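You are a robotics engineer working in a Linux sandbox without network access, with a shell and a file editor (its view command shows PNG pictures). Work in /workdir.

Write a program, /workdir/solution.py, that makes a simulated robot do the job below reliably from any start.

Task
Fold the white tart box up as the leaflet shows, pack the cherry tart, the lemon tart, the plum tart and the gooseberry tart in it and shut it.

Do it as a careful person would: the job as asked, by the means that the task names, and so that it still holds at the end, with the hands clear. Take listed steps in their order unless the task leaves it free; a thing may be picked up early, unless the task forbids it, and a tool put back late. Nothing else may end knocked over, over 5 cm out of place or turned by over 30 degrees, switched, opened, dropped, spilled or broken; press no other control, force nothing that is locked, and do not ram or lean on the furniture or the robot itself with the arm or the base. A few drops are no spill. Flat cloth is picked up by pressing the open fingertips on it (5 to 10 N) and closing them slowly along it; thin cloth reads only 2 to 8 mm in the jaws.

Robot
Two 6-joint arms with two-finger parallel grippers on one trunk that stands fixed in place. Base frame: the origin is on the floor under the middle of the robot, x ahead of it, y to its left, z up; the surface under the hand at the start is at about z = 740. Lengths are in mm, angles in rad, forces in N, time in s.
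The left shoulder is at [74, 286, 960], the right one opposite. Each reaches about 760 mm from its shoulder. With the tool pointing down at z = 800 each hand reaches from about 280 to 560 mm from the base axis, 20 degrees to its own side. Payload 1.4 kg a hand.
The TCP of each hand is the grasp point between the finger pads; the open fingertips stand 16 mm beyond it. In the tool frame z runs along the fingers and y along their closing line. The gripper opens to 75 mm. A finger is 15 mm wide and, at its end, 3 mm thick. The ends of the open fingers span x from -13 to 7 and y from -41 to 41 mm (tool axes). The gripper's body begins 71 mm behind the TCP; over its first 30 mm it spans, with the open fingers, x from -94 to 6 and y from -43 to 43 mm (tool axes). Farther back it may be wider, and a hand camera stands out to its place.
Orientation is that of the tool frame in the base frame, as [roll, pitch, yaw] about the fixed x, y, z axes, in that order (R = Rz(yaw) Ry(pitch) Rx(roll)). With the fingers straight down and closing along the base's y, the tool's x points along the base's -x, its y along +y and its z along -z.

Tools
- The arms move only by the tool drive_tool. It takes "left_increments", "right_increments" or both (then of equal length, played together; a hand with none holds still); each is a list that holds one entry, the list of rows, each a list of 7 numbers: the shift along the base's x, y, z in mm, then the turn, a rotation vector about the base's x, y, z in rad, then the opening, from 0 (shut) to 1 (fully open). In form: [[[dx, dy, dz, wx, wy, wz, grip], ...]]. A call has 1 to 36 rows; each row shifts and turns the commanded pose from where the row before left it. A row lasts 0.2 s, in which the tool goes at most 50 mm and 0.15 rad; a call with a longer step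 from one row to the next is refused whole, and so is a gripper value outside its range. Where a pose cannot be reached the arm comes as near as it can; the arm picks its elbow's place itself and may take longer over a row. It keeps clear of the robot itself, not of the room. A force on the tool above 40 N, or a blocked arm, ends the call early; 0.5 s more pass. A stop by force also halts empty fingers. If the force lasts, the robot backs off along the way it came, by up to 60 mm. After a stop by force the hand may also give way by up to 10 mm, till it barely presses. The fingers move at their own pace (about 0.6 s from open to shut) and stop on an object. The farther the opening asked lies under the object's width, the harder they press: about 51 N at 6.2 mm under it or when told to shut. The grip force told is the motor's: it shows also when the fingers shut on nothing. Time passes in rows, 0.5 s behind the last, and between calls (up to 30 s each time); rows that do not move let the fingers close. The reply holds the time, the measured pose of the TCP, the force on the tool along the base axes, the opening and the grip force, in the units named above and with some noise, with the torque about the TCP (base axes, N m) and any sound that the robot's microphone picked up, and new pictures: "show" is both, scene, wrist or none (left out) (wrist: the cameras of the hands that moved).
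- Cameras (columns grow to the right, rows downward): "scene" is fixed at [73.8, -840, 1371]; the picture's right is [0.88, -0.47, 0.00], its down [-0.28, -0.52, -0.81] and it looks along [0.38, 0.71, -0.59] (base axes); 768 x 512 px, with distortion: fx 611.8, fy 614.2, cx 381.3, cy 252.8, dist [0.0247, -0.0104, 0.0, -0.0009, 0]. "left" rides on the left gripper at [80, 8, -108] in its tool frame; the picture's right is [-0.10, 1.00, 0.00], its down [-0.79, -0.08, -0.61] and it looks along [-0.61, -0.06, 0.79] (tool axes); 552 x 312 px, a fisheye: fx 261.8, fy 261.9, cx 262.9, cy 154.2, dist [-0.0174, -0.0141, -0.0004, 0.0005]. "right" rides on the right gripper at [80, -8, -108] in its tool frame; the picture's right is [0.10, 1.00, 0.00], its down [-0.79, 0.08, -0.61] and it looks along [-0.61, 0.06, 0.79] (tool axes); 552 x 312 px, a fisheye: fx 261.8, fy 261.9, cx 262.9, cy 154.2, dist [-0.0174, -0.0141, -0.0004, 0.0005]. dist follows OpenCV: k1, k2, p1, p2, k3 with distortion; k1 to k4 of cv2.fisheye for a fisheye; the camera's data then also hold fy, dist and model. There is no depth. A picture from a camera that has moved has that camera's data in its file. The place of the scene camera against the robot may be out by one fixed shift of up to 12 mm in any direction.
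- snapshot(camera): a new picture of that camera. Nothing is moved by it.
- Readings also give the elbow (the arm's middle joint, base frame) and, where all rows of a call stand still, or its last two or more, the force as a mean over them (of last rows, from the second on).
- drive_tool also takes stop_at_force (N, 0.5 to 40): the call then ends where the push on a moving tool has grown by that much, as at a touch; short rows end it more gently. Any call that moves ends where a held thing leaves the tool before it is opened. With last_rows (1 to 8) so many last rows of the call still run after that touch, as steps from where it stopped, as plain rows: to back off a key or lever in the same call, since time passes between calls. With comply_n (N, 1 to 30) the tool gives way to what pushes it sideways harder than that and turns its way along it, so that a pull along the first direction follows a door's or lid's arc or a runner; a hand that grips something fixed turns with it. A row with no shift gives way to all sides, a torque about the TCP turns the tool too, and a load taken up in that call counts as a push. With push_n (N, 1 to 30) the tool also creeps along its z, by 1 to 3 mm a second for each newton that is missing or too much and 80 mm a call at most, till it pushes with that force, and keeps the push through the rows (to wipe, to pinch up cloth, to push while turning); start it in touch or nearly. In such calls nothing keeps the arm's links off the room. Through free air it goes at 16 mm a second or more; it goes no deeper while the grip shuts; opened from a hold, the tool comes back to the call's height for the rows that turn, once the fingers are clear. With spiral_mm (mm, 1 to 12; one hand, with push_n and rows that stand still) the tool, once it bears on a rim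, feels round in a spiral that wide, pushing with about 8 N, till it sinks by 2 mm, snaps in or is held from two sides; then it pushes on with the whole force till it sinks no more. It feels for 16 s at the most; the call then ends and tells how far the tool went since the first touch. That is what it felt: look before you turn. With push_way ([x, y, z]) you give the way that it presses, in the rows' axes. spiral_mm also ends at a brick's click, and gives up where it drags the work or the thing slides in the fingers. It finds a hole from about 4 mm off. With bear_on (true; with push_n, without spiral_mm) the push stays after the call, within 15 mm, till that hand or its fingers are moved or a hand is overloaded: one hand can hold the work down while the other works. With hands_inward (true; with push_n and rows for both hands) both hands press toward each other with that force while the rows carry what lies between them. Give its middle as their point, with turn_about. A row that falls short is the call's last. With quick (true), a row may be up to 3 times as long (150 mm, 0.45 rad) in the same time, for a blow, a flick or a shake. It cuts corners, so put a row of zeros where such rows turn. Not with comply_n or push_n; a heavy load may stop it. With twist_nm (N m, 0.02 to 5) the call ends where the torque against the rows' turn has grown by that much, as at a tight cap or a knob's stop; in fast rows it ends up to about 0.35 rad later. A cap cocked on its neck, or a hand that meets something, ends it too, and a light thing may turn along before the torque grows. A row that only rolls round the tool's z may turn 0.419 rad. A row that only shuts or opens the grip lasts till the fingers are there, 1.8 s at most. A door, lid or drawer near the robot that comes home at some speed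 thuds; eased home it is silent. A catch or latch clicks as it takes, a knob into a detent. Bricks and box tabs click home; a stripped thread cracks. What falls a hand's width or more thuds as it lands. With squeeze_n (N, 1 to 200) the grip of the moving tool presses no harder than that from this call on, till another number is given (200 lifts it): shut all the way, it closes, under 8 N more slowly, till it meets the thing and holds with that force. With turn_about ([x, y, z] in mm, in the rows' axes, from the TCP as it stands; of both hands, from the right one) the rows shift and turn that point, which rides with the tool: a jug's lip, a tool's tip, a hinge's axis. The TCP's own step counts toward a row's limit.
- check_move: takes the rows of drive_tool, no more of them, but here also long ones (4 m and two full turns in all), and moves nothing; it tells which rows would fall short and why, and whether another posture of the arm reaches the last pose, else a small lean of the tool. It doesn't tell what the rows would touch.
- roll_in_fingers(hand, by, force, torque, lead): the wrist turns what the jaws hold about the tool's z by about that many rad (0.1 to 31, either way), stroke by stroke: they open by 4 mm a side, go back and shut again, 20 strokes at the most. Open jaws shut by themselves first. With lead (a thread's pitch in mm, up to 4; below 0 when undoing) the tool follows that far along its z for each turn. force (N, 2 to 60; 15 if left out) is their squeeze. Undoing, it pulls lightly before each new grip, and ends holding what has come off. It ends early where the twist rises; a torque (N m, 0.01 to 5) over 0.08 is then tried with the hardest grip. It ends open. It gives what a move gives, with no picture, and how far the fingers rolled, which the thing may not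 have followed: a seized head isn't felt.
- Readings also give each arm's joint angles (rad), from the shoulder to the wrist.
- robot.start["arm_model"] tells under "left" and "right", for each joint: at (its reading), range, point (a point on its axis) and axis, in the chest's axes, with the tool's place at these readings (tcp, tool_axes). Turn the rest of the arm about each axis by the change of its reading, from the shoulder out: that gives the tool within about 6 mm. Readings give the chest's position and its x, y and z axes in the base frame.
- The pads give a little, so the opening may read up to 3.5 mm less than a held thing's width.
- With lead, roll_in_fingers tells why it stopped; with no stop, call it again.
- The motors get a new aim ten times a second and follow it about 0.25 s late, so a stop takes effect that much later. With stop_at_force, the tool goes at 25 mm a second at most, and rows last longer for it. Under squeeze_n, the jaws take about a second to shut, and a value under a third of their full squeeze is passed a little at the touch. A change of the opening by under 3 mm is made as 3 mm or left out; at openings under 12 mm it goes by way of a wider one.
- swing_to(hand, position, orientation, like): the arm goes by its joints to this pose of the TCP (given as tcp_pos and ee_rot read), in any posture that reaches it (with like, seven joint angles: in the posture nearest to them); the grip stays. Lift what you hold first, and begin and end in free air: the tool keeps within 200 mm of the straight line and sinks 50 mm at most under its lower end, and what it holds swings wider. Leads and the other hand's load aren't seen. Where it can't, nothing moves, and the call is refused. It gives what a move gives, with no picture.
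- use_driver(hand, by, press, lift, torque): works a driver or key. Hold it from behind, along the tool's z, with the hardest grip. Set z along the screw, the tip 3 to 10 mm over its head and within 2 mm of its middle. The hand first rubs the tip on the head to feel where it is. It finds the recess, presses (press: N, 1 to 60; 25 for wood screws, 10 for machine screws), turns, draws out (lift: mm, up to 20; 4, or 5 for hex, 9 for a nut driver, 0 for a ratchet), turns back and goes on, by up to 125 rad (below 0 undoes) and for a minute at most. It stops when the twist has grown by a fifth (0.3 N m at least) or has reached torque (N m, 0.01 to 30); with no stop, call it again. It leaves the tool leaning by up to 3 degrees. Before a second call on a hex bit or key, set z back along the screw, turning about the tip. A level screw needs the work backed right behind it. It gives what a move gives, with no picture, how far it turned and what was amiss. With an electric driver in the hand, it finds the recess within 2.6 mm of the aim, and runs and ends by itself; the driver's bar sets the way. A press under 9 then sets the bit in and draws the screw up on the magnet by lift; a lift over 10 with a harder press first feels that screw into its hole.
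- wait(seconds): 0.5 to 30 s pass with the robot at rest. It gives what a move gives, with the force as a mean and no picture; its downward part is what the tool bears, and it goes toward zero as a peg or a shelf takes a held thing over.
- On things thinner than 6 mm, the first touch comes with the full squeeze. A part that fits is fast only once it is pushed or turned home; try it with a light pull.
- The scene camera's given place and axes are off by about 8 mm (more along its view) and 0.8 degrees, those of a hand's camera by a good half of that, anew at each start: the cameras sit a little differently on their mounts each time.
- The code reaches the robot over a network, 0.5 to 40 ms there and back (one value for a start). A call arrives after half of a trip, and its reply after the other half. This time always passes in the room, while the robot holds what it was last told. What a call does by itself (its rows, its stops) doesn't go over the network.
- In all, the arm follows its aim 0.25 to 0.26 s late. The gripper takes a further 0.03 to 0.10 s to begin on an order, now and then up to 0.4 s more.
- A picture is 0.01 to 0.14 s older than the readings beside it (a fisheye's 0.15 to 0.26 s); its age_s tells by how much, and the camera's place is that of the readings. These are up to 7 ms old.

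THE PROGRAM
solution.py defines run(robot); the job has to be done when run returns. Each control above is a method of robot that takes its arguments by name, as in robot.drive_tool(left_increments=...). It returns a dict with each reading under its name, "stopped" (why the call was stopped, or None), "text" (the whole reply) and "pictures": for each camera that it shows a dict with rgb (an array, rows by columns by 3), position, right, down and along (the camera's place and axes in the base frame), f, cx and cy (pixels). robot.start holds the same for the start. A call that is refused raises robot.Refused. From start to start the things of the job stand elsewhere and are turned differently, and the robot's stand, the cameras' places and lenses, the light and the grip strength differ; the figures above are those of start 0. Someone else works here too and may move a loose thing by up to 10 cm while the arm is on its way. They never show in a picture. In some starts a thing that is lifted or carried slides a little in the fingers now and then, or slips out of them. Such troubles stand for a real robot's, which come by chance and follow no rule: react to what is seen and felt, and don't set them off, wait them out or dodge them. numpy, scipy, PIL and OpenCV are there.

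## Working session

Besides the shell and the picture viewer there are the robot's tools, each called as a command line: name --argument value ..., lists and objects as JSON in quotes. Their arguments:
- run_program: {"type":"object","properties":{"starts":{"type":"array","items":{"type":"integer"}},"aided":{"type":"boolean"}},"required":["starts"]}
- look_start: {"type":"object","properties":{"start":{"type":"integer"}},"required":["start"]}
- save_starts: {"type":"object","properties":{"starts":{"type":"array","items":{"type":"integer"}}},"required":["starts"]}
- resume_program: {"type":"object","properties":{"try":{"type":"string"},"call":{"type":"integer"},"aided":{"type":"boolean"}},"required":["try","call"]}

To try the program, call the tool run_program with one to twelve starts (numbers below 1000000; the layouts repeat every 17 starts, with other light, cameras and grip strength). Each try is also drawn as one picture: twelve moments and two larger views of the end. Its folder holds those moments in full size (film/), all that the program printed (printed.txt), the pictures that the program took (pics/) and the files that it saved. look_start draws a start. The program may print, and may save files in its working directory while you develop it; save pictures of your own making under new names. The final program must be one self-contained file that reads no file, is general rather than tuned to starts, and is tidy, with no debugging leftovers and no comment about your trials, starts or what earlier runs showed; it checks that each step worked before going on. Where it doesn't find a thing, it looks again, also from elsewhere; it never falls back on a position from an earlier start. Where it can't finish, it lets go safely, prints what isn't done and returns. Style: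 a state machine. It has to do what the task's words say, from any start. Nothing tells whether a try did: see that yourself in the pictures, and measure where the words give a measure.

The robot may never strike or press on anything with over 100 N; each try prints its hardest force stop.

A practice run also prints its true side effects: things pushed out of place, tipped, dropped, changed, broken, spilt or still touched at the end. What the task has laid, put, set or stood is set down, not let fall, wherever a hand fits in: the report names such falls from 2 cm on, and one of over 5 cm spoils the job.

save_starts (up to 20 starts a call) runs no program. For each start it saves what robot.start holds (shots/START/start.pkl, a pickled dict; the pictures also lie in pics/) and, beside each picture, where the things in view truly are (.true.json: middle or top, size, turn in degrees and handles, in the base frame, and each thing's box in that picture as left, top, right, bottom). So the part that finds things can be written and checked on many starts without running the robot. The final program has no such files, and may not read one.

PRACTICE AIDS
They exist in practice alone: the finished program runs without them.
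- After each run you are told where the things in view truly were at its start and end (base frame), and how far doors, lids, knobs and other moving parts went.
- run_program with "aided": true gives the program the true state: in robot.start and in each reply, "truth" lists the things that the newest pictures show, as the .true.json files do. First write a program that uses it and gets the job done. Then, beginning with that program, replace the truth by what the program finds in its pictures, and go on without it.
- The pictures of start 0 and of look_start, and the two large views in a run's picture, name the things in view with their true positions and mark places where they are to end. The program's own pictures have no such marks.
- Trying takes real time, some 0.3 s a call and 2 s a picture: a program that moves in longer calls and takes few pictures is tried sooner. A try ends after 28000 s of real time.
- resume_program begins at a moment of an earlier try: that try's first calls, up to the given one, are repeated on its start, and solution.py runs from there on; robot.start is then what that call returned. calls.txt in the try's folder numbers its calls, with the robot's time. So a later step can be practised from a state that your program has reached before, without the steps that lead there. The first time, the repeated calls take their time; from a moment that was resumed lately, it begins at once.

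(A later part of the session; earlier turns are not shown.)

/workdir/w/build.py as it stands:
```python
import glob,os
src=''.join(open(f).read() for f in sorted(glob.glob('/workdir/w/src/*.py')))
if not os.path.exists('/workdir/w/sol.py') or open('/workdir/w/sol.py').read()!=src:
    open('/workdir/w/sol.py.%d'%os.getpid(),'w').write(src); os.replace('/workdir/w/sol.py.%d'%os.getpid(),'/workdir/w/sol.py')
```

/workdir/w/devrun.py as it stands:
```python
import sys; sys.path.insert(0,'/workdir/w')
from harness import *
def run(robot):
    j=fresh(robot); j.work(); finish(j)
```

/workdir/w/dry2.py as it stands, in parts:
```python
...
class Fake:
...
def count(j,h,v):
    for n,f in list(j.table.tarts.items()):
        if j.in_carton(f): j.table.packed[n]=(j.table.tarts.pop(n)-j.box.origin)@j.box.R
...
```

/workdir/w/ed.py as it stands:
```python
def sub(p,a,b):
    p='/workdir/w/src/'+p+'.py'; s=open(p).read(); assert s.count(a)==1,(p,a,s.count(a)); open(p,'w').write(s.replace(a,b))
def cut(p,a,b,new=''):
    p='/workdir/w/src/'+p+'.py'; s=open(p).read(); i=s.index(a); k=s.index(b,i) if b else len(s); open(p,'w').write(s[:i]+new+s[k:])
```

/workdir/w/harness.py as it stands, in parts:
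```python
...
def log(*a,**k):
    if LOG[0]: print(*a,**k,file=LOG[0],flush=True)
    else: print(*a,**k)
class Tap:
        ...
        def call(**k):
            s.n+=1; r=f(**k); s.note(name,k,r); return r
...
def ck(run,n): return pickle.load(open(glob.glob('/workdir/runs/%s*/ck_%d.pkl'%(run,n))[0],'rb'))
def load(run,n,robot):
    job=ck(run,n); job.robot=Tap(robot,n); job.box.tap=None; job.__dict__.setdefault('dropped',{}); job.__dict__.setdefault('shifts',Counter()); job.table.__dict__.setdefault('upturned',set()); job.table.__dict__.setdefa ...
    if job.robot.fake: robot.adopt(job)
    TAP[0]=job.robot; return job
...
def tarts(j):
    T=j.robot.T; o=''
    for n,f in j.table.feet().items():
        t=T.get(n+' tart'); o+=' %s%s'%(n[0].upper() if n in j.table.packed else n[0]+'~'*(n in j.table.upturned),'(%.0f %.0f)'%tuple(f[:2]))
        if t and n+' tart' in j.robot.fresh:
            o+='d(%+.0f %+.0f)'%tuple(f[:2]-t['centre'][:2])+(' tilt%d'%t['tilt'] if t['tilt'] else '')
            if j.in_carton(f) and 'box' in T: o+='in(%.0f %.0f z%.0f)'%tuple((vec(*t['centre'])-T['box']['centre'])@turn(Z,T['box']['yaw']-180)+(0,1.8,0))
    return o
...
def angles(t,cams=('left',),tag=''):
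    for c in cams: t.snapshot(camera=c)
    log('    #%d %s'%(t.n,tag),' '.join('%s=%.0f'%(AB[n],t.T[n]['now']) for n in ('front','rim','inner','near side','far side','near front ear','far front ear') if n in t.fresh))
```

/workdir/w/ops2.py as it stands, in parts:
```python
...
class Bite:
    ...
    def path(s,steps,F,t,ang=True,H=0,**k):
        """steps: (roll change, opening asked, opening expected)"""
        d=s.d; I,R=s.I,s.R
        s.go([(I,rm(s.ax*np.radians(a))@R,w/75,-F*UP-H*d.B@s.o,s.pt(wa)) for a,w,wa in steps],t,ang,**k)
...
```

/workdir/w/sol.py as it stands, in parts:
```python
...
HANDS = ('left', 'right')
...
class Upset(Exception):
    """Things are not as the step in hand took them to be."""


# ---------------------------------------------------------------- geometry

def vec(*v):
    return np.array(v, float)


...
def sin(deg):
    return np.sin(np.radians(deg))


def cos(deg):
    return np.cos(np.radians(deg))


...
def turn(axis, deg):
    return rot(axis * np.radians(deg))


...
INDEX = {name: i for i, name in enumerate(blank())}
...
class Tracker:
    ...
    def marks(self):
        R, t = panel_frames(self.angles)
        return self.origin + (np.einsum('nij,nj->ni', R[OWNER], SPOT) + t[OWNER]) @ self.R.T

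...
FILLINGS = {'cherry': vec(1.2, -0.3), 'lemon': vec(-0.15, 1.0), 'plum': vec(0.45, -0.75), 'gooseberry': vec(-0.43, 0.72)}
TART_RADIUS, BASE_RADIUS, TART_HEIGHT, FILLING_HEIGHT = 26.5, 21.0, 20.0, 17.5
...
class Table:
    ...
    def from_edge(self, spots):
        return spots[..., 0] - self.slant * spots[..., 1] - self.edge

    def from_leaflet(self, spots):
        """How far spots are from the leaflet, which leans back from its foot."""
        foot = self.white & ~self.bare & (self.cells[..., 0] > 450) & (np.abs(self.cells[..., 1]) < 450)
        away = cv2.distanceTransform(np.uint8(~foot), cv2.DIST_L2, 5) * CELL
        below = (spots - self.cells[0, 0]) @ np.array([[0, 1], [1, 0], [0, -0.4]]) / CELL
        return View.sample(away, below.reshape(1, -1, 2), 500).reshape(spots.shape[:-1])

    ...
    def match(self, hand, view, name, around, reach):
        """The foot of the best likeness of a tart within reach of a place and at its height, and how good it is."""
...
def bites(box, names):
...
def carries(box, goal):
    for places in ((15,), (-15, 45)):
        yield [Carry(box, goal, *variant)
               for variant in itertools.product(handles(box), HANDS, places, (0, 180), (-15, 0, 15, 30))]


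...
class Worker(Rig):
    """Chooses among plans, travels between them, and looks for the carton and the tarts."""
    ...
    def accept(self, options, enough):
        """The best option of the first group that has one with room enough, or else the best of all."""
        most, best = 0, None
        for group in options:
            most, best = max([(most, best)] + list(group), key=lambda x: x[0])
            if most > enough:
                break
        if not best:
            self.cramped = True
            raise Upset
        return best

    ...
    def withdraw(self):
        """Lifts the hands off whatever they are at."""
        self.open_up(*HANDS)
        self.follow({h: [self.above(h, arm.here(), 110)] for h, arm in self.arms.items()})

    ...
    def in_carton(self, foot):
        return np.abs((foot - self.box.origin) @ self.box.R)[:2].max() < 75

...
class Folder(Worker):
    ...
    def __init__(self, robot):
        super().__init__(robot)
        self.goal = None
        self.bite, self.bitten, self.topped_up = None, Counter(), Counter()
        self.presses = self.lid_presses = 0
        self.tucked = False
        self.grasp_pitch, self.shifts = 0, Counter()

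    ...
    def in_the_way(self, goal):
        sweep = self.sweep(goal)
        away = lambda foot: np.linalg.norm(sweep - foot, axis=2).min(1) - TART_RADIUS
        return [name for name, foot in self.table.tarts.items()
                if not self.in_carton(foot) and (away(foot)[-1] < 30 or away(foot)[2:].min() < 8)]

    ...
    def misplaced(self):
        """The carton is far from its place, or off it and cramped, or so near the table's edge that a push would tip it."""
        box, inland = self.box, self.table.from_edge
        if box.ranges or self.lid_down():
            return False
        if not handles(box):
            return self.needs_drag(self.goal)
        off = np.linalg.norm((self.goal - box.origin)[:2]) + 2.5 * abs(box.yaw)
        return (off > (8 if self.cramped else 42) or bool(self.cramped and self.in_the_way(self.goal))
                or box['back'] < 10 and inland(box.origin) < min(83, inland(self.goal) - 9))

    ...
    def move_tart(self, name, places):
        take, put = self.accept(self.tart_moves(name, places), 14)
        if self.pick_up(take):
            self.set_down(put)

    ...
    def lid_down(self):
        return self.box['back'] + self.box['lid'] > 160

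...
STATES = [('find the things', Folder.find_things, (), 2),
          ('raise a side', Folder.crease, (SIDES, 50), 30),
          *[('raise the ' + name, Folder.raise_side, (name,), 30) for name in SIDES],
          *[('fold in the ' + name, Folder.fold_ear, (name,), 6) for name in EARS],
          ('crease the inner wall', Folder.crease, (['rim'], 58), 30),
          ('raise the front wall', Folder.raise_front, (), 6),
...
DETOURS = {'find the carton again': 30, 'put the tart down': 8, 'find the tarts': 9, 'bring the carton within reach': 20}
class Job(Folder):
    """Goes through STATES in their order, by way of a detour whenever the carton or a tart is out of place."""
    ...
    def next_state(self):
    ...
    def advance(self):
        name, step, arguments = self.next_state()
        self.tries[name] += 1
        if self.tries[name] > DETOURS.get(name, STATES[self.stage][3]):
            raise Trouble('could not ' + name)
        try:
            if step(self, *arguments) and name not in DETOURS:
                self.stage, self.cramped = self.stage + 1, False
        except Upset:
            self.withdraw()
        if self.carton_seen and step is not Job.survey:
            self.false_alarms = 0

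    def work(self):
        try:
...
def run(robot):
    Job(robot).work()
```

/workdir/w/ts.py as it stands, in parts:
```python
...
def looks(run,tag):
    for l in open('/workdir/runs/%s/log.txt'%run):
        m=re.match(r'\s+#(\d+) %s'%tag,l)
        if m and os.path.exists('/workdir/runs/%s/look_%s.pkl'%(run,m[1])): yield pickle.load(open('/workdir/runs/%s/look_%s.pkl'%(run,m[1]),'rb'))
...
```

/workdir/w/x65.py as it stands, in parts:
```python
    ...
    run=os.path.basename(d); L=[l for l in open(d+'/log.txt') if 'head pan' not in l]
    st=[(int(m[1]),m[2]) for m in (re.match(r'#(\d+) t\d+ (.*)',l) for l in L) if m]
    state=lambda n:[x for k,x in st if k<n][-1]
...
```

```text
truly, at the start (base frame, mm): white tart box middle [397.0, -11.0, 741.0], turned 150.0 degrees; cherry tart middle [326.0, 274.0, 750.0], turned 111.0 degrees; white tart box inside top [396.0, -13.0, 743.0], turned 150.0 degrees; lemon tart middle [484.0, 353.0, 750.0], turned 47.0 degrees; plum tart middle [375.0, -460.0, 750.0], turned 68.0 degrees; gooseberry tart middle [444.0, -302.0, 750.0], turned -10.0 degrees; white tart box lid middle [285.0, -200.0, 741.0], turned to 0.0 degrees (shut 90.0, open 0.0); white tart box left lid wing middle [367.0, -252.0, 741.0], turned to 0.0 degrees (shut 90.0, open 0.0); white tart box back wall middle [340.0, -108.0, 741.0], turned to -0.0 degrees (shut 90.0, open 0.0); white tart box left back ear middle [432.0, -162.0, 741.0], turned to 0.0 degrees (shut 90.0, open 0.0); white tart box lid flap middle [233.0, -288.0, 741.0], turned to 0.0 degrees (shut 90.0, open 0.0); white tart box right side middle [304.0, 43.0, 741.0], turned to 0.0 degrees (shut 90.0, open 0.0); white tart box right lid wing middle [200.0, -154.0, 741.0],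 turned to 0.0 degrees (shut 90.0, open 0.0); white tart box right front ear middle [361.0, 140.0, 741.0], turned to -0.0 degrees (shut 90.0, open 0.0); white tart box right back ear middle [248.0, -53.0, 741.0], turned to 0.0 degrees (shut 90.0, open 0.0); white tart box left side middle [489.0, -66.0, 741.0], turned to -0.0 degrees (shut 90.0, open 0.0)
truly, at the end (base frame, mm): white tart box middle [383.0, -1.0, 741.0], turned 178.0 degrees; white tart box wall top middle [386.0, 83.0, 793.0], turned to 88.6 degrees (shut 90.0, open 0.0); white tart box front wall middle [386.0, 86.0, 767.0], turned to 89.4 degrees (shut 90.0, open 0.0); white tart box inner wall middle [386.0, 79.0, 768.0], turned to 90.6 degrees (shut 90.0, open 0.0); white tart box lid flap middle [386.0, 74.0, 773.0], turned to 87.7 degrees (shut 90.0, open 0.0); white tart box right back ear middle [327.0, -83.0, 767.0], turned to 89.4 degrees (shut 90.0, open 0.0); white tart box back wall middle [381.0, -88.0, 767.0], turned to 87.5 degrees (shut 90.0, open 0.0); white tart box right side middle [301.0, 2.0, 767.0], turned to 89.2 degrees (shut 90.0, open 0.0); white tart box right lid wing middle [306.0, -2.0, 774.0], turned to 88.4 degrees (shut 90.0, open 0.0); white tart box lid middle [383.0, -8.0, 793.0], turned to 91.9 degrees (shut 90.0, open 0.0)
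truly, parts that move: white tart box lid turns from 90 (shut) to 0 (open) degrees: 0 at the start, -4.4 to 91.9 on the way, 91.9 at the end; white tart box left lid wing turns from 90 (shut) to 0 (open) degrees: 0 at the start, 0 to 152.7 on the way, 90.6 at the end; white tart box back wall turns from 90 (shut) to 0 (open) degrees: -0 at the start, -0.9 to 90.5 on the way, 87.5 at the end; white tart box left back ear turns from 90 (shut) to 0 (open) degrees: 0 at the start, 0 to 151.4 on the way, 89.4 at the end; white tart box lid flap turns from 90 (shut) to 0 (open) degrees: 0 at the start, 0 to 112.1 on the way, 87.7 at the end; white tart box right side turns from 90 (shut) to 0 (open) degrees: 0 at the start, 0 to 130.8 on the way, 89.2 at the end; white tart box right lid wing turns from 90 (shut) to 0 (open) degrees: 0 at the start, -0.1 to 152.5 on the way, 88.4 at the end; white tart box right front ear turns from 90 (shut) to 0 (open) degrees: -0 at the start, -0 to 152.1 on the way, 89.6 at the end
The box is folded, packed and shut.

start 310: the program ran to its end; ended at 2188 s after 1015 calls; force stops 0; side effects: none; picture: runs/130_start310/film.png
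truly, at the start (base frame, mm): white tart box middle [512.0, 156.0, 741.0], turned 170.0 degrees; cherry tart middle [384.0, 476.0, 750.0], turned -158.0 degrees; white tart box inside top [512.0, 154.0, 743.0], turned 170.0 degrees; lemon tart middle [701.0, 379.0, 750.0], turned 97.0 degrees; plum tart middle [406.0, -256.0, 750.0], turned 76.0 degrees; gooseberry tart middle [349.0, -337.0, 750.0], turned -92.0 degrees; white tart box right lid wing middle [378.0, -46.0, 741.0], turned to 0.0 degrees (shut 90.0, open 0.0); white tart box right back ear middle [388.0, 65.0, 741.0], turned to 0.0 degrees (shut 90.0, open 0.0); white tart box right side middle [407.0, 175.0, 741.0], turned to -0.0 degrees (shut 90.0, open 0.0); white tart box right front ear middle [427.0, 285.0, 741.0], turned to -0.0 degrees (shut 90.0, open 0.0); white tart box lid middle [474.0, -60.0, 741.0], turned to 0.0 degrees (shut 90.0, open 0.0); white tart box lid flap middle [456.0, -161.0, 741.0], turned to 0.0 degrees (shut 90.0, open 0.0); white tart box back wall middle [493.0, 45.0, 741.0], turned to -0.0 degrees (shut 90.0, open 0.0); white tart box front wall middle [532.0, 266.0, 741.0], turned to -0.0 degrees (shut 90.0, open 0.0); white tart box wall top middle [537.0, 295.0, 741.0], turned to -0.0 degrees (shut 90.0, open 0.0); white tart box inner wall middle [542.0, 323.0, 741.0], turned to -0.0 degrees (shut 90.0, open 0.0)
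truly, at the end (base frame, mm): white tart box middle [382.0, 15.0, 741.0], turned -177.0 degrees; white tart box wall top middle [377.0, 98.0, 793.0], turned to 88.9 degrees (shut 90.0, open 0.0); white tart box front wall middle [377.0, 102.0, 767.0], turned to 89.4 degrees (shut 90.0, open 0.0); white tart box right back ear middle [333.0, -71.0, 767.0], turned to 89.4 degrees (shut 90.0, open 0.0); white tart box inner wall middle [377.0, 95.0, 767.0], turned to 90.3 degrees (shut 90.0, open 0.0); white tart box lid flap middle [377.0, 90.0, 774.0], turned to 88.0 degrees (shut 90.0, open 0.0); white tart box back wall middle [387.0, -73.0, 767.0], turned to 87.5 degrees (shut 90.0, open 0.0); white tart box right lid wing middle [305.0, 7.0, 774.0], turned to 90.0 degrees (shut 90.0, open 0.0); white tart box right side middle [300.0, 10.0, 767.0], turned to 89.2 degrees (shut 90.0, open 0.0)
truly, parts that move: white tart box right lid wing turns from 90 (shut) to 0 (open) degrees: 0 at the start, 0 to 160.3 on the way, 90 at the end; white tart box right back ear turns from 90 (shut) to 0 (open) degrees: 0 at the start, -1.8 to 151.8 on the way, 89.4 at the end; white tart box right side turns from 90 (shut) to 0 (open) degrees: -0 at the start, -0 to 135.2 on the way, 89.2 at the end; white tart box right front ear turns from 90 (shut) to 0 (open) degrees: -0 at the start, -1.8 to 151.5 on the way, 89.6 at the end; white tart box lid turns from 90 (shut) to 0 (open) degrees: 0 at the start, -4.7 to 91.5 on the way, 91.5 at the end; white tart box lid flap turns from 90 (shut) to 0 (open) degrees: 0 at the start, 0 to 110.5 on the way, 88 at the end; white tart box back wall turns from 90 (shut) to 0 (open) degrees: -0 at the start, -0.4 to 90.5 on the way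, 87.5 at the end; white tart box front wall turns from 90 (shut) to 0 (open) degrees: -0 at the start, -1.1 to 90.6 on the way, 89.4 at the end
The box is folded, packed and shut.

start 311: the program ran to its end; ended at 2021 s after 943 calls; force stops 0; side effects: none; picture: runs/130_start311/film.png
truly, at the start (base frame, mm): white tart box middle [480.0, -38.0, 741.0], turned -174.0 degrees; cherry tart middle [453.0, 383.0, 750.0], turned -130.0 degrees; white tart box inside top [480.0, -40.0, 743.0], turned -174.0 degrees; lemon tart middle [583.0, 246.0, 750.0], turned 121.0 degrees; plum tart middle [340.0, -350.0, 750.0], turned 123.0 degrees; gooseberry tart middle [588.0, -476.0, 750.0], turned -50.0 degrees; white tart box right back ear middle [384.0, -160.0, 741.0], turned to 0.0 degrees (shut 90.0, open 0.0); white tart box right front ear middle [362.0, 63.0, 741.0], turned to -0.0 degrees (shut 90.0, open 0.0); white tart box right lid wing middle [405.0, -269.0, 741.0], turned to 0.0 degrees (shut 90.0, open 0.0); white tart box inner wall middle [463.0, 131.0, 741.0], turned to -0.0 degrees (shut 90.0, open 0.0); white tart box wall top middle [466.0, 102.0, 741.0], turned to -0.0 degrees (shut 90.0, open 0.0); white tart box right side middle [373.0, -49.0, 741.0], turned to -0.0 degrees (shut 90.0, open 0.0); white tart box back wall middle [491.0, -150.0, 741.0], turned to -0.0 degrees (shut 90.0, open 0.0); white tart box front wall middle [469.0, 74.0, 741.0], turned to -0.0 degrees (shut 90.0, open 0.0); white tart box lid middle [501.0, -256.0, 741.0], turned to 0.0 degrees (shut 90.0, open 0.0); white tart box lid flap middle [511.0, -358.0, 741.0], turned to 0.0 degrees (shut 90.0, open 0.0)
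truly, at the end (base frame, mm): white tart box wall top middle [389.0, 82.0, 793.0], turned to 83.9 degrees (shut 90.0, open 0.0); white tart box front wall middle [389.0, 85.0, 767.0], turned to 89.5 degrees (shut 90.0, open 0.0); white tart box inner wall middle [389.0, 78.0, 768.0], turned to 95.3 degrees (shut 90.0, open 0.0); white tart box lid flap middle [390.0, 74.0, 769.0], turned to 86.5 degrees (shut 90.0, open 0.0); white tart box right back ear middle [350.0, -89.0, 767.0], turned to 89.6 degrees (shut 90.0, open 0.0); white tart box back wall middle [403.0, -89.0, 767.0], turned to 87.6 degrees (shut 90.0, open 0.0); white tart box right lid wing middle [319.0, -12.0, 771.0], turned to 87.9 degrees (shut 90.0, open 0.0); white tart box lid middle [397.0, -8.0, 791.0], turned to 93.2 degrees (shut 90.0, open 0.0); white tart box right side middle [315.0, -8.0, 767.0], turned to 89.4 degrees (shut 90.0, open 0.0)
truly, parts that move: white tart box right back ear turns from 90 (shut) to 0 (open) degrees: 0 at the start, -1.8 to 151.9 on the way, 89.6 at the end; white tart box right front ear turns from 90 (shut) to 0 (open) degrees: -0 at the start, -1.9 to 152.3 on the way, 89.6 at the end; white tart box right lid wing turns from 90 (shut) to 0 (open) degrees: 0 at the start, 0 to 144.5 on the way, 87.9 at the end; white tart box inner wall turns from 90 (shut) to 0 (open) degrees: -0 at the start, -0 to 144.5 on the way, 95.3 at the end; white tart box wall top turns from 90 (shut) to 0 (open) degrees: -0 at the start, -1.2 to 85.8 on the way, 83.9 at the end; white tart box right side turns from 90 (shut) to 0 (open) degrees: -0 at the start, -0 to 135.3 on the way, 89.4 at the end; white tart box back wall turns from 90 (shut) to 0 (open) degrees: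 -0 at the start, -0.4 to 90.5 on the way, 87.6 at the end; white tart box front wall turns from 90 (shut) to 0 (open) degrees: -0 at the start, -0.5 to 91.3 on the way, 89.5 at the end
The box is folded, packed and shut.
```

```bash
cd /workdir; cmp solution.py w/sol.py && echo same; cut -c1-150 runs/130_start300/calls.txt | tail -n 75 | head -80
```

```text
same
128 196.3 s drive_tool
129 196.3 s snapshot
130 197.4 s drive_tool
131 198.4 s drive_tool
132 199.1 s drive_tool
133 199.8 s drive_tool
134 200.6 s drive_tool
135 203.1 s drive_tool
136 207.0 s drive_tool
137 212.6 s drive_tool
138 213.3 s drive_tool
139 214.1 s drive_tool
140 215.1 s drive_tool
141 215.8 s drive_tool
142 216.8 s drive_tool
143 216.8 s snapshot
144 218.0 s drive_tool
145 219.0 s drive_tool
146 219.7 s drive_tool
147 220.4 s drive_tool
148 221.2 s drive_tool
149 223.8 s drive_tool
150 228.2 s drive_tool
151 233.8 s drive_tool
152 234.5 s drive_tool
153 235.3 s drive_tool
154 236.0 s drive_tool
155 236.8 s drive_tool
156 238.2 s drive_tool
157 244.6 s drive_tool
158 245.7 s drive_tool
159 245.7 s snapshot
160 247.6 s drive_tool
161 248.6 s drive_tool
162 250.2 s drive_tool
163 251.0 s drive_tool
164 252.5 s drive_tool
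165 253.3 s drive_tool
166 254.9 s drive_tool
167 255.7 s drive_tool
168 257.3 s drive_tool
169 258.0 s drive_tool
170 259.7 s drive_tool
171 260.4 s drive_tool
172 262.1 s drive_tool
173 262.8 s drive_tool
174 264.4 s drive_tool
175 265.2 s drive_tool
176 266.7 s drive_tool
177 267.5 s drive_tool
178 269.2 s drive_tool
179 269.9 s drive_tool
180 271.6 s drive_tool
181 272.4 s drive_tool
182 274.1 s drive_tool
183 274.9 s drive_tool
184 276.6 s drive_tool
185 277.3 s drive_tool
186 279.0 s drive_tool
187 279.7 s drive_tool
188 281.4 s drive_tool
189 282.1 s drive_tool
190 283.7 s drive_tool
191 284.5 s drive_tool
192 286.1 s drive_tool
193 286.9 s drive_tool
194 288.6 s drive_tool
195 289.4 s drive_tool
196 291.0 s drive_tool
197 291.8 s drive_tool
198 293.1 s drive_tool
199 293.9 s drive_tool
200 294.6 s drive_tool
201 300.7 s drive_tool
202 301.7 s drive_tool
```

View /workdir/runs/130_start300/film.png

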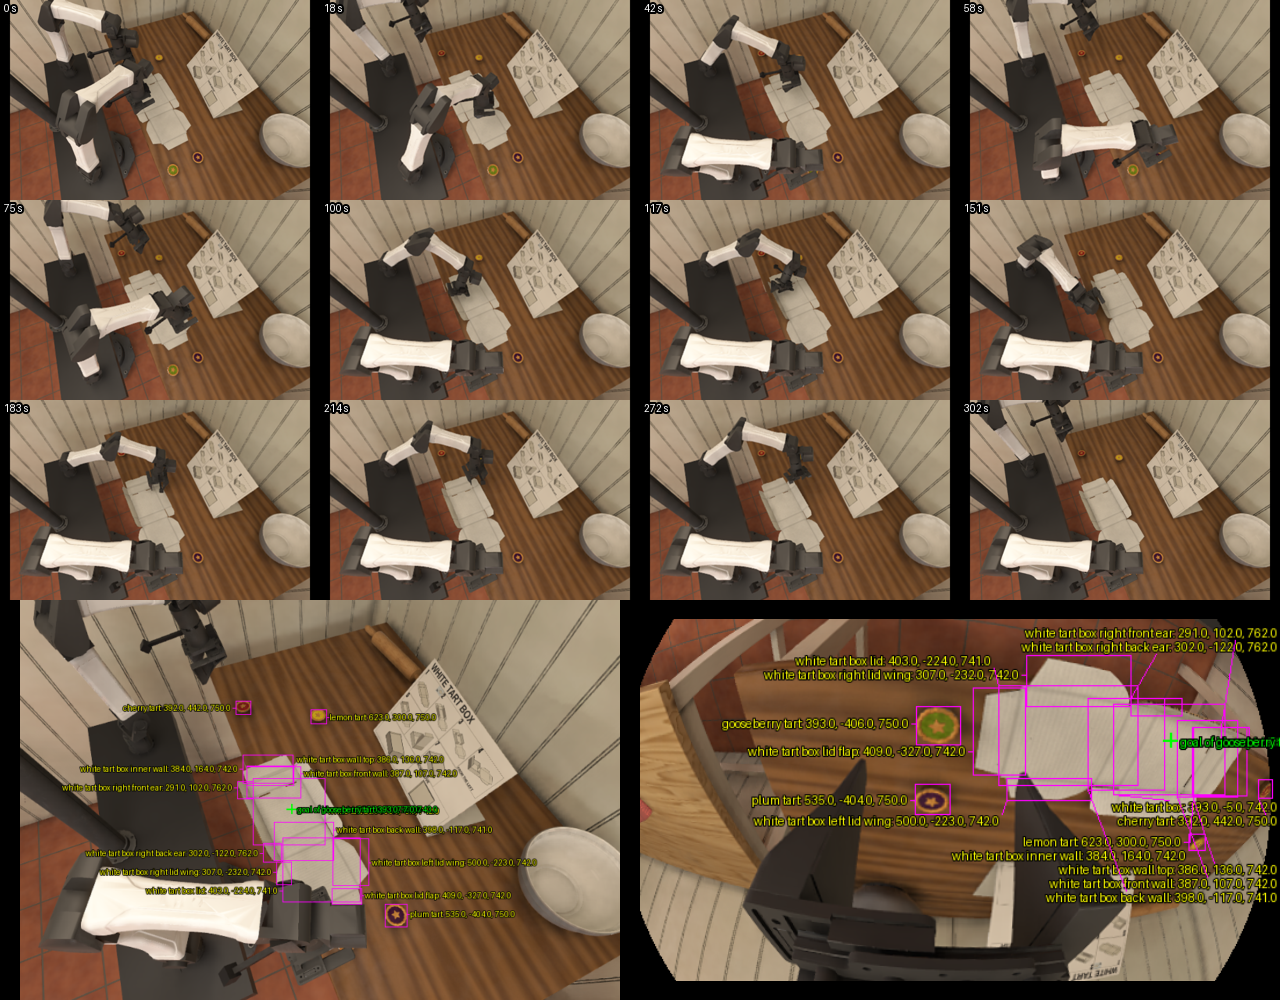

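```bash
cd /workdir; cp w/devrun.py solution.py
```

```text
(no output)
```

run_program --starts '[300]' --aided true

```text
start 300: the program ran to its end; ended at 2137 s after 973 calls; force stops 0; side effects: none; picture: runs/131_start300/film.png
truly, at the start (base frame, mm): white tart box middle [456.0, 37.0, 741.0], turned -177.0 degrees; cherry tart middle [392.0, 442.0, 750.0], turned 79.0 degrees; white tart box inside top [456.0, 35.0, 743.0], turned -177.0 degrees; lemon tart middle [623.0, 300.0, 750.0], turned -90.0 degrees; plum tart middle [535.0, -404.0, 750.0], turned -133.0 degrees; gooseberry tart middle [393.0, -406.0, 750.0], turned 123.0 degrees; white tart box right back ear middle [355.0, -81.0, 741.0], turned to 0.0 degrees (shut 90.0, open 0.0); white tart box right front ear middle [343.0, 143.0, 741.0], turned to -0.0 degrees (shut 90.0, open 0.0); white tart box right lid wing middle [372.0, -191.0, 741.0], turned to 0.0 degrees (shut 90.0, open 0.0); white tart box right side middle [349.0, 31.0, 741.0], turned to 0.0 degrees (shut 90.0, open 0.0); white tart box back wall middle [462.0, -75.0, 741.0], turned to -0.0 degrees (shut 90.0, open 0.0); white tart box front wall middle [450.0, 149.0, 741.0], turned to -0.0 degrees (shut 90.0, open 0.0); white tart box lid middle [468.0, -182.0, 741.0], turned to 0.0 degrees (shut 90.0, open 0.0); white tart box wall top middle [449.0, 178.0, 741.0], turned to -0.0 degrees (shut 90.0, open 0.0); white tart box inner wall middle [447.0, 206.0, 741.0], turned to -0.0 degrees (shut 90.0, open 0.0); white tart box lid flap middle [474.0, -284.0, 741.0], turned to 0.0 degrees (shut 90.0, open 0.0)
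truly, at the end (base frame, mm): white tart box middle [423.0, 2.0, 741.0], turned -177.0 degrees; white tart box wall top middle [419.0, 86.0, 793.0], turned to 88.2 degrees (shut 90.0, open 0.0); white tart box front wall middle [419.0, 89.0, 767.0], turned to 89.4 degrees (shut 90.0, open 0.0); white tart box right back ear middle [374.0, -83.0, 767.0], turned to 89.4 degrees (shut 90.0, open 0.0); white tart box inner wall middle [420.0, 82.0, 768.0], turned to 91.0 degrees (shut 90.0, open 0.0); white tart box lid flap middle [420.0, 77.0, 772.0], turned to 87.5 degrees (shut 90.0, open 0.0); white tart box back wall middle [427.0, -85.0, 767.0], turned to 87.5 degrees (shut 90.0, open 0.0); white tart box right side middle [341.0, -1.0, 767.0], turned to 89.2 degrees (shut 90.0, open 0.0); white tart box right lid wing middle [346.0, -5.0, 773.0], turned to 88.0 degrees (shut 90.0, open 0.0)
truly, parts that move: white tart box right back ear turns from 90 (shut) to 0 (open) degrees: 0 at the start, -2.4 to 151.5 on the way, 89.4 at the end; white tart box right front ear turns from 90 (shut) to 0 (open) degrees: -0 at the start, -2.4 to 151.8 on the way, 89.6 at the end; white tart box right lid wing turns from 90 (shut) to 0 (open) degrees: 0 at the start, 0 to 152.4 on the way, 88 at the end; white tart box right side turns from 90 (shut) to 0 (open) degrees: 0 at the start, 0 to 135.6 on the way, 89.2 at the end; white tart box back wall turns from 90 (shut) to 0 (open) degrees: -0 at the start, -0.9 to 90.5 on the way, 87.5 at the end; white tart box front wall turns from 90 (shut) to 0 (open) degrees: -0 at the start, -2.4 to 90.6 on the way, 89.4 at the end; white tart box lid turns from 90 (shut) to 0 (open) degrees: 0 at the start, -7.4 to 92.1 on the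 way, 92.1 at the end; white tart box wall top turns from 90 (shut) to 0 (open) degrees: -0 at the start, -0.7 to 90.1 on the way, 88.2 at the end
The box is folded, packed and shut.
```

```bash
cd /workdir; grep -v "head pan" runs/131_start300/log.txt | cut -c1-170 | head -60; ls runs/130_start300/pics | grep png | tr '\n' ' '; sed -n 55,130p runs/130_start300/calls.txt | awk '{printf "%s:%s%s ", $1,$2,($4=="snapshot"?"S":"")}'
```

```text
#0 t0 find the things
    #5 l q0.87 (456 35 y3) d(-6 -9 -3.5)
    #5 r q0.89 (456 35 y3) d(+7 -2 -0.9)
    #12 r q0.83 (456 35 y3) d(+10 -1 -0.4)
    #16 r q0.79 (456 35 y3) d(+9 -5 -0.1)
    #23 l q0.86 (456 35 y3) d(+10 -6 -0.4)
    #27 l q0.87 (456 35 y3) d(+6 +2 -0.2)
    #65 find_tarts  c(392 448)d(+0 +6) g(395 -408)d(+2 -2) p(545 -398)d(+10 +6) l(638 305)d(+14 +5)
#65 t86 raise a side
    goal [414.5   5.  740. ] edge 322.5 0.00 in way []
    room 21 near side(left,60,180,5,38)
    #69 l q0.82 (456 35 y3) d(+6 +2 -0.1)
#76 t110 raise a side
    room 23 near side(left,60,180,20,38)
    #78 l q0.83 (456 35 y3) d(+8 +3 +0.3) NS=13/14
#85 t126 raise a side
    room 23 near side(left,60,180,20,33)
    #87 l q0.81 (457 35 y3) d(+7 +4 +0.3) NS=28/31
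#96 t171 raise a side
    #98 l q0.84 (478 33 y1) d(+7 +4 +0.5) NS=38/41
#98 t172 raise a side
    room 21 near side(left,60,0,-20,33)
    #102 l q0.79 (478 33 y1) d(+7 +2 +0.6)
#111 t225 raise a side
    #113 l q0.80 (479 33 y1) d(+8 +3 +0.5) NS=77/77
#113 t226 bring the carton within reach
    room 40 (near side,left,15,180,-15)
    #117 l q0.82 (479 33 y1) d(+6 +4 +0.1)
    #130 l q0.78 (408 -1 y0) d(+6 +4 -0.0)
#130 t250 raise the far side
    room 13 far side(left,60,0,5,38)
    #134 l q0.74 (408 -1 y0) d(+6 +4 +0.1)
    #141 >> stopped in row 18 (left hand): the arm was blocked (hand on something outside); the commanded pose is now the measured one 
#146 t278 raise the far side
    #148 l q0.70 (407 -2 y0) d(+6 +5 +0.4) FS=8/6
    #155 >> stopped in row 18 (left hand): the arm was blocked (hand on something outside); the commanded pose is now the measured one 
#158 t298 raise the far side
    #160 l q0.71 (404 -3 y1) d(+6 +5 +0.2) FS=15/13
    #167 >> stopped in row 13 (left hand): the arm was blocked (hand on something outside); the commanded pose is now the measured one 
#172 t318 raise the far side
    room 15 far side(left,60,180,20,38)
    #176 l q0.64 (402 -7 y1) d(+3 +3 -0.0) FS=31/30
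#176 t327 bring the carton within reach
    room 40 (near side,left,15,180,-15)
    #180 l q0.79 (402 -7 y1) d(+3 +3 -0.1)
    #191 l q0.80 (407 0 y0) d(+5 +4 -0.3)
#191 t348 raise the far side
    #195 l q0.68 (407 0 y0) d(+5 +4 -0.2)
    #202 >> stopped in row 23 (left hand): the arm was blocked (hand on something outside); the commanded pose is now the measured one 
#207 t375 raise the far side
    #209 l q0.69 (400 -6 y1) d(+5 +3 -0.5) FS=66/65
#209 t376 bring the carton within reach
    room 40 (near side,left,15,180,-15)
    #213 l q0.80 (400 -6 y1) d(+4 +4 -0.5)
    #225 l q0.78 (409 -2 y0) d(+4 +3 -0.5)
#225 t396 raise the far side
    #229 l q0.70 (409 -2 y0) d(+4 +4 -0.3)
#236 t442 raise the far side
    #238 l q0.72 (408 -2 y0) d(+1 +2 -0.1) FS=77/76
#247 t484 raise the far side
000_left.png 000_right.png 000_scene.png 004_left.png 005_right.png 015_right.png 020_right.png 029_left.png 033_left.png 038_left.png 039_right.png 044_left.png 045_right.png 050_left.png 051_right.png 056_left.png 057_right.png 062_left.png 063_right.png 069_left.png 070_right.png 079_left.png 092_left.png 105_left.png 118_left.png 122_left.png 136_left.png 141_left.png 157_left.png 173_left.png 191_left.png 55:75.0 56:75.0S 57:75.6S 58:76.9 59:80.0 60:81.0 61:82.1 62:87.0 63:88.4 64:88.4S 65:89.4 66:90.3 67:91.0 68:91.8 69:92.5 70:95.6 71:99.8 72:105.1 73:106.7 74:106.7S 75:107.9 76:108.9 77:109.6 78:110.3 79:111.0 80:113.6 81:117.3 82:122.8 83:124.5 84:124.5S 85:125.6 86:126.6 87:127.3 88:130.0 89:136.4 90:141.5 91:142.3 92:143.0 93:143.7 94:144.7 95:144.7S 96:146.1 97:149.2 98:150.2 99:150.2S 100:151.3 101:152.8 102:153.5 103:154.2 104:156.0 105:160.3 106:161.0 107:161.8 108:162.5 109:163.2 110:166.4 111:166.4S 112:167.8 113:173.9 114:175.3 115:175.3S 116:176.2 117:177.3 118:178.1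 119:179.0 120:179.8 121:183.1 122:187.8 123:192.1 124:192.8 125:193.6 126:194.3 127:195.0 128:196.3 129:196.3S 130:197.4 
```

```bash
cd /workdir/w; export OMP_NUM_THREADS=1 OPENBLAS_NUM_THREADS=1; cat dry2.py | head -70; cat > y1.py <<'E'
from harness import *
j=ck('131_start300',176)
b=j.box
for x in (393,398,403,408):
  for ns in (50,55,60,70):
    b.origin=vec(x,-3,b.origin[2]); b.R=turn(Z,3); b.angles[INDEX['near side']]=ns; b.angles[INDEX['far side']]=30; b.ranges={}
    print(x,ns,'misplaced',j.misplaced(),'in way',j.in_the_way(j.goal),'carry',[round(r[0][0]) if r else None for r in map(j.ranked,carries(b,j.goal))],'bite',max([r[0][0] for r in map(j.ranked,bites(b,['far side'])) if r] or [0]).__round__())
E
python y1.py
```

```text
import sys; sys.path.insert(0,'/workdir/w')
from harness import *
import json
os.chdir('/tmp')
class Fake:
    Refused=Exception
    def __init__(s,n):
        s.start=pickle.load(open(f'/workdir/shots/{n}/start.pkl','rb')); s.start['truth']=json.load(open(f'/workdir/shots/{n}/pics/000_scene.true.json'))['things']; s.start.update(stopped=None,text='')
        s.arms={h:Arm(h,s.start) for h in HANDS}; s.r=dict(s.start); s.worst={}; s.rows=0; s.calls=0
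    def adopt(s,job):
        for h in HANDS: s.arms[h].command=job.arms[h].command
    def snapshot(s,camera): return {k:s.start[k] for k in ('pictures','truth')}
    def check_move(s,**k): return dict(s.r,text='fine')
    def wait(s,**k): return s.r
    def drive_tool(s,**k):
        s.calls+=1; s.r=dict(s.r); n=max(len(v[0]) for kk,v in k.items() if kk.endswith('increments')); s.rows+=n; assert n<=36
        for i in range(n):
            for h,a in s.arms.items():
                if h+'_increments' in k:
                    r=np.array(k[h+'_increments'][0][i]); assert np.linalg.norm(r[:3])<=50 and np.linalg.norm(r[3:6])<=0.15,r
                    a.command=a.command[0]+r[:3],rot(r[3:6])@a.command[1]; a.opening=max(2.3,75*r[6])
                a.q,spare=a.inverse(*a.command); m=min((a.q-a.limits[:,0]).min(),(a.limits[:,1]-a.q).min())
                if spare<0 or m<0: s.flag('reach '+h,min(spare,m*200))
            H=[a.hull(a.q,a.opening) for a in s.arms.values()]; g=(np.linalg.norm(H[0][:,None]-H[1],axis=2)-HULL_RADIUS-HULL_RADIUS[:,None]).min()
            if g<8: s.flag('gap',g)
        for h,a in s.arms.items():
            q=np.zeros(7); q[JOINTS]=a.q; s.r.update({h+'_joint angles':q,h+'_tcp_pos':a.command[0],h+'_ee_rot':Rotation.from_matrix(a.command[1]).as_euler('xyz'),h+'_opening':a.opening})
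        if s.worst: print('  !call',s.calls,{k:round(v) for k,v in s.worst.items()},[a.command[0].round().tolist() for a in s.arms.values()]); s.worst={}
        return s.r
    def flag(s,k,v): s.worst[k]=min(s.worst.get(k,99),v)
def things(j):
    T={}
    for c in ('scene','left','right'):
        for t in json.load(open(f'/workdir/shots/{j.robot.robot.k}/pics/000_{c}.true.json'))['things']: T[t['name']]=t
    b=T['white tart box']; j.box.R=turn(Z,b['yaw']-180); j.box.origin=vec(*b['centre'][:2],740)-j.box.R[:,1]*1.8; j.carton_seen=True
    j.table.tarts={n:vec(*T[n+' tart']['centre'][:2],740) for n in FILLINGS}; c=j.table.cells
    j.table.edge=float(os.environ.get('EDGE',{10:305,11:326}.get(j.robot.robot.k,176))); j.table.bare[:]=(c[...,0]>min(b['centre'][0]-150,220))&(np.abs(c[...,1])<600)
    j.table.white[:]=(c[...,0]>b['centre'][0]+200)&(np.abs(c[...,1]-b['centre'][1]+70)<200); j.table.bare&=~j.table.white
    under=(cdist(c.reshape(-1,3),j.box.marks()).min(1)<30).reshape(c.shape[:2]); j.table.bare&=~under
def look(j,hand,view=None):
    for n,(a,d) in (j.box.guesses or [{}])[0].items(): j.box.expect(n,a,d)
    for n in j.box.ranges:
        if j.box[n]>60 and n!='inner' and 'ear' not in n: j.box.expect(n,86 if 'wing' in n else 77 if 'side' in n else 58,1)
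    if j.stage==len(STATES)-1 and j.tries['shut the lid']>1: j.box.expect('lid',92,1); j.box.expect('back',88,1); j.box.expect('flap',90,1)
    j.box.fit,j.box.ranges,j.box.guesses=1,{},[]
def count(j,h,v):
    for n,f in list(j.table.tarts.items()):
        if j.in_carton(f): j.table.packed[n]=(j.table.tarts.pop(n)-j.box.origin)@j.box.R
_ft=Worker.find_tarts
def ft(j,chart=False):
    for x,y,yaw,pitch in TABLE_LOOKOUTS: j.go({h:j.lookout(h,x,y*a.side,yaw,pitch) for h,a in j.arms.items()})
Worker.survey=lambda j,*a:things(j); Worker.look=look; Worker.find_tarts=ft; Worker.spot_tart=lambda *a:0; Worker.count_packed=count; Rig.view=lambda *a:None
Tracker.see_carton=lambda *a:True; Folder.grip_point=lambda *a:GRIP; Folder.check_grip=lambda *a:None; Arm.correct=lambda s:0
Table.match=lambda *a:(a[4],0)
_f=Fake.__init__
def init(s,n): _f(s,n); s.k=n
Fake.__init__=init; Fake.Refused=KeyboardInterrupt
if __name__=='__main__':
    for n in sys.argv[1:] or [14]:
        f=Fake(int(n)); t=time.time(); j=fresh(f); j.work()
        print(n,'dry done',f.calls,'calls',f.rows,'rows %.0f s'%(time.time()-t))
393 50 misplaced True in way [] carry [None, None] bite 24
393 55 misplaced True in way [] carry [None, None] bite 24
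393 60 misplaced True in way [] carry [None, None] bite 24
393 70 misplaced True in way [] carry [18, 19] bite 24
398 50 misplaced True in way [] carry [None, None] bite 24
398 55 misplaced True in way [] carry [None, None] bite 24
398 60 misplaced True in way [] carry [None, None] bite 24
398 70 misplaced True in way [] carry [22, 23] bite 24
403 50 misplaced True in way [] carry [None, None] bite 24
403 55 misplaced True in way [] carry [None, None] bite 24
403 60 misplaced True in way [] carry [2, 4] bite 24
403 70 misplaced True in way [] carry [25, 27] bite 24
408 50 misplaced False in way [] carry [None, None] bite 23
408 55 misplaced False in way [] carry [None, None] bite 23
408 60 misplaced False in way [] carry [7, 9] bite 23
408 70 misplaced False in way [] carry [30, 31] bite 23
```

```bash
cd /workdir/w; export OMP_NUM_THREADS=1 OPENBLAS_NUM_THREADS=1; python - <<'E'
from ed import *
sub('a_arm','''    """Things are not as the step in hand took them to be."""
''','''    """Things are not as the step in hand took them to be."""


class Cramped(Upset):
    """No way of doing the step in hand has room enough."""
''')
sub('e_job','''            self.cramped = True
            raise Upset
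''','''            self.cramped = True
            raise Cramped
''')
sub('f_steps','''        self.goal = None
''','''        self.goal, self.stuck = None, False
''')
sub('f_steps','''        """The carton is far from its place, or off it and cramped, or so near the table's edge that a push would tip it."""
        box, inland = self.box, self.table.from_edge
        if box.ranges or self.lid_down():
''','''        """The carton is far from its place, or off it and cramped, or so near the table's edge that a push would tip it.

        Where there has just been no way to move it, the work goes on as it lies.
        """
        box, inland = self.box, self.table.from_edge
        if box.ranges or self.lid_down() or self.stuck:
''')
sub('f_steps','''        try:
            if step(self, *arguments) and name not in DETOURS:
                self.stage, self.cramped = self.stage + 1, False
        except Upset:
            self.withdraw()
''','''        try:
            if step(self, *arguments) and name not in DETOURS:
                self.stage, self.cramped = self.stage + 1, False
            self.stuck = False
        except Upset as upset:
            self.stuck = step is Job.move_carton and isinstance(upset, Cramped)
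            self.withdraw()
''')
E
python build.py
cat > y2.py <<'E'
# planner fuzz: put the carton somewhere else at a checkpoint of a logged run and run on dry for a few stages
from dry2 import *
import re,io,contextlib,random
def stages(run):
    out=[]
    for l in open(glob.glob('/workdir/runs/%s/log.txt'%run)[0]):
        m=re.match(r'#(\d+) t\d+ (.*)',l)
        if m: out.append((int(m[1]),m[2]))
    return out
def trial(run,n,shift,twist,more=2,edit=None):
    f=Fake(int(run.split('start')[1])%17); j=load(run,n,f); j.__dict__.setdefault('stuck',False)
    for h in HANDS: f.arms[h].command=j.arms[h].command
    b=j.box; b.ranges={}; b.guesses=[]; packed=dict(j.table.packed)
    b.origin=b.origin+vec(*shift,0); b.R=turn(Z,twist)@b.R
    if edit: edit(j)
    if j.table.from_edge(b.origin)<25 or j.table.from_leaflet(b.marks()).min()<3: return None
    if j.table.tarts and cdist(b.marks()[:,:2],np.array(list(j.table.tarts.values()))[:,:2]).min()<TART_RADIUS: return None
    Worker.survey=lambda j,*a:setattr(j,'carton_seen',True)
    end=min(j.stage+more,len(STATES)); seq=[]; buf=io.StringIO()
    with contextlib.redirect_stdout(buf):
        try:
            while j.stage<end: seq.append(j.next_state()[0]); j.advance()
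            res='ok'
        except Trouble as t: res='STOP '+str(t)
    o=buf.getvalue()
    return res,' '.join('%s*%d'%(k.split()[0]+k.split()[-1][:3],len(list(v))) for k,v in itertools.groupby(seq))[:150],o.count('NO PLAN'),re.findall(r'!call.*',o)[:2]
if __name__=='__main__':
    def edit(j): j.box.angles[INDEX['near side']]=55; j.box.origin[0]=396
    print(trial('131_start300',176,(0,0),3,3,edit))
E
time python y2.py
```

```text
('ok', 'bringrea*1 raisesid*2 bringrea*1 raisesid*2 raisesid*3 foldear*1', 1, [])
real	0m4.025s
user	0m3.950s
sys	0m0.064s
```

```bash
cd /workdir/w; export OMP_NUM_THREADS=1 OPENBLAS_NUM_THREADS=1; cat > y3.py <<'E'
from y2 import *
seed=int(sys.argv[1]); rng=np.random.default_rng(seed); t0=time.time()
runs=[os.path.basename(d) for d in glob.glob('/workdir/runs/129_*')+glob.glob('/workdir/runs/128_*')]
while time.time()-t0<float(sys.argv[2]):
    run=runs[rng.integers(len(runs))]; st=stages(run)[1:]
    names=sorted({s for _,s in st}); nm=names[rng.integers(len(names))]; c=[n for n,s in st if s==nm]; n=c[rng.integers(len(c))]
    a=rng.uniform(0,360); r=rng.uniform(20,100); sh=(round(r*cos(a)),round(r*sin(a))); tw=round(rng.uniform(-12,12))
    try: res=trial(run,n,sh,tw)
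    except Exception as e: res=('EXC '+traceback.format_exc()[-300:],)
    if res: print(run,n,nm,sh,tw,*res,flush=True)
E
(timeout 400 python y3.py 1 240 > f_1.txt 2>&1 &) ; timeout 400 python y3.py 2 240 > f_2.txt 2>&1; sleep 15; cat f_1.txt f_2.txt | wc -l; cat f_1.txt f_2.txt | grep -v " ok .* 0 \[\]$" | cut -c1-330 | head -40
```

```text
99
129_start253 581 find the tarts (-10, 44) -4 STOP could not find the tarts findtar*10 0 []
128_start238 722 find the tarts (-30, -58) -8 STOP could not find the tarts findtar*10 0 []
```

```bash
cd /workdir/w; export OMP_NUM_THREADS=1 OPENBLAS_NUM_THREADS=1; cat > y4.py <<'E'
from y2 import *
mode=sys.argv[1]
def pack(self):
    tarts,upturned=self.table.tarts,self.table.upturned
    name=max((n for n in FILLINGS if n in tarts),key=lambda n:(n not in upturned,self.in_carton(tarts[n])),default=None)
    if name: self.move_tart(name,self.slots)
    return len(self.table.packed)==4
if mode=='listed': STATES[-2]=('pack the tarts',pack,(),36)
seen=set()
for d in sorted(glob.glob('/workdir/runs/128_*')+glob.glob('/workdir/runs/129_*')):
    run=os.path.basename(d); L=int(run.split('start')[1])%17
    c=[n for n,s in stages(run) if s=='pack the tarts']
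    if L in seen or not c: continue
    seen.add(L)
    f=Fake(L); j=load(run,c[0],f); j.stuck=False; buf=io.StringIO()
    with contextlib.redirect_stdout(buf):
        try:
            while j.stage<len(STATES)-1: j.advance()
        except Trouble as t: print('room STOP')
    o=buf.getvalue()
    print(L,' | '.join('%s %s p%s %s'%(m[1][:2],m[0],m[3],'' if m[4]=='64' else 'ASIDE') for m in re.findall(r'room (\d+) \((\w+),(\w+),-?\d+,(-?\d+),\d+\) \(\w+,\w+,-?\d+,-?\d+,(\d+)\)',o)),'NOPLAN'*o.count('NO PLAN'),'NOROUTE'*o.count('NO ROUTE'),re.findall(r'!call.*',o)[:1] or '',flush=True)
E
(python y4.py listed > f_1.txt 2>&1 &); python y4.py far > f_2.txt 2>&1; sleep 20; echo listed; sort -n f_1.txt | cut -c1-200; echo far; sort -n f_2.txt | cut -c1-200
```

```text
listed
0 ch 17 p5  | le 19 p5  | pl 18 p5  | go 18 p5    
1 ch 20 p5  | le 18 p30  | pl 18 p5  | go 19 p18    
2 ch 20 p5  | le 20 p5  | pl 18 p5  | go 18 p5    
3 ch 20 p5  | le 20 p5  | pl 18 p5  | go 18 p5    
4 ch 21 p5  | le 11 p50 ASIDE | le 22 p18  | pl 18 p5  | go 17 p5    
5 ch 20 p5  | le 22 p18  | pl 18 p5  | go 11 p30    
6 ch 21 p5  | le 20 p5  | pl 18 p5  | go 18 p5    
7 ch 20 p5  | le 11 p30  | pl 18 p5  | go 14 p5    
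8 ch 16 p-12  | le 20 p5  | pl 18 p5  | go 18 p5    
9 ch 21 p5  | le 21 p5  | pl 18 p5  | go 18 p5    
10 ch 20 p5  | le 20 p5  | pl 18 p5  | go 11 p50 ASIDE | go 19 p18    
12 ch 20 p5  | le 21 p18  | pl 18 p5  | go 18 p5    
13 ch 20 p5  | le 19 p5  | pl 18 p5  | go 18 p5    
14 ch 21 p5  | le 20 p5  | pl 18 p5  | go 11 p50 ASIDE | go 14 p18    
15 ch 21 p5  | le 20 p5  | pl 15 p5  | go 18 p5    
far
0 go 21 p5  | le 19 p5  | pl 18 p5  | ch 17 p5    
1 le 20 p30  | go 21 p18  | pl 18 p5  | ch 18 p5    
2 ch 20 p5  | le 20 p5  | pl 18 p5  | go 18 p5    
3 go 20 p5  | le 20 p5  | pl 18 p5  | ch 18 p5    
4 le 11 p50 ASIDE | le 22 p18  | pl 21 p5  | ch 17 p5  | go 18 p5    
5 go 20 p30  | le 19 p18  | ch 18 p5  | pl 19 p18    
6 le 21 p5  | go 19 p5  | pl 18 p5  | ch 18 p5    
7 le 11 p30  | go 20 p5  | pl 18 p5  | ch 18 p5    
8 go 20 p5  | le 20 p5  | pl 18 p5  | ch 16 p-12    
9 go 21 p5  | le 21 p5  | pl 18 p5  | ch 18 p5    
10 go 11 p50 ASIDE | go 21 p18  | le 20 p5  | pl 18 p5  | ch 18 p5    
11 le 20 p30  | pl 20 p5  | ch 18 p5  | go 18 p5    
12 le 21 p18  | pl 20 p5  | go 18 p5  | ch 18 p5    
13 ch 20 p5  | go 19 p5  | pl 18 p5  | le 18 p5    
14 go 20 p30  | le 21 p5  | ch 18 p5  | pl 15 p5    
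15 pl 15 p5  | ch 20 p5  | le 18 p5  | go 18 p5    
16 go 21 p18  | ch 21 p18  | pl 18 p5  | le 18 p5    
```

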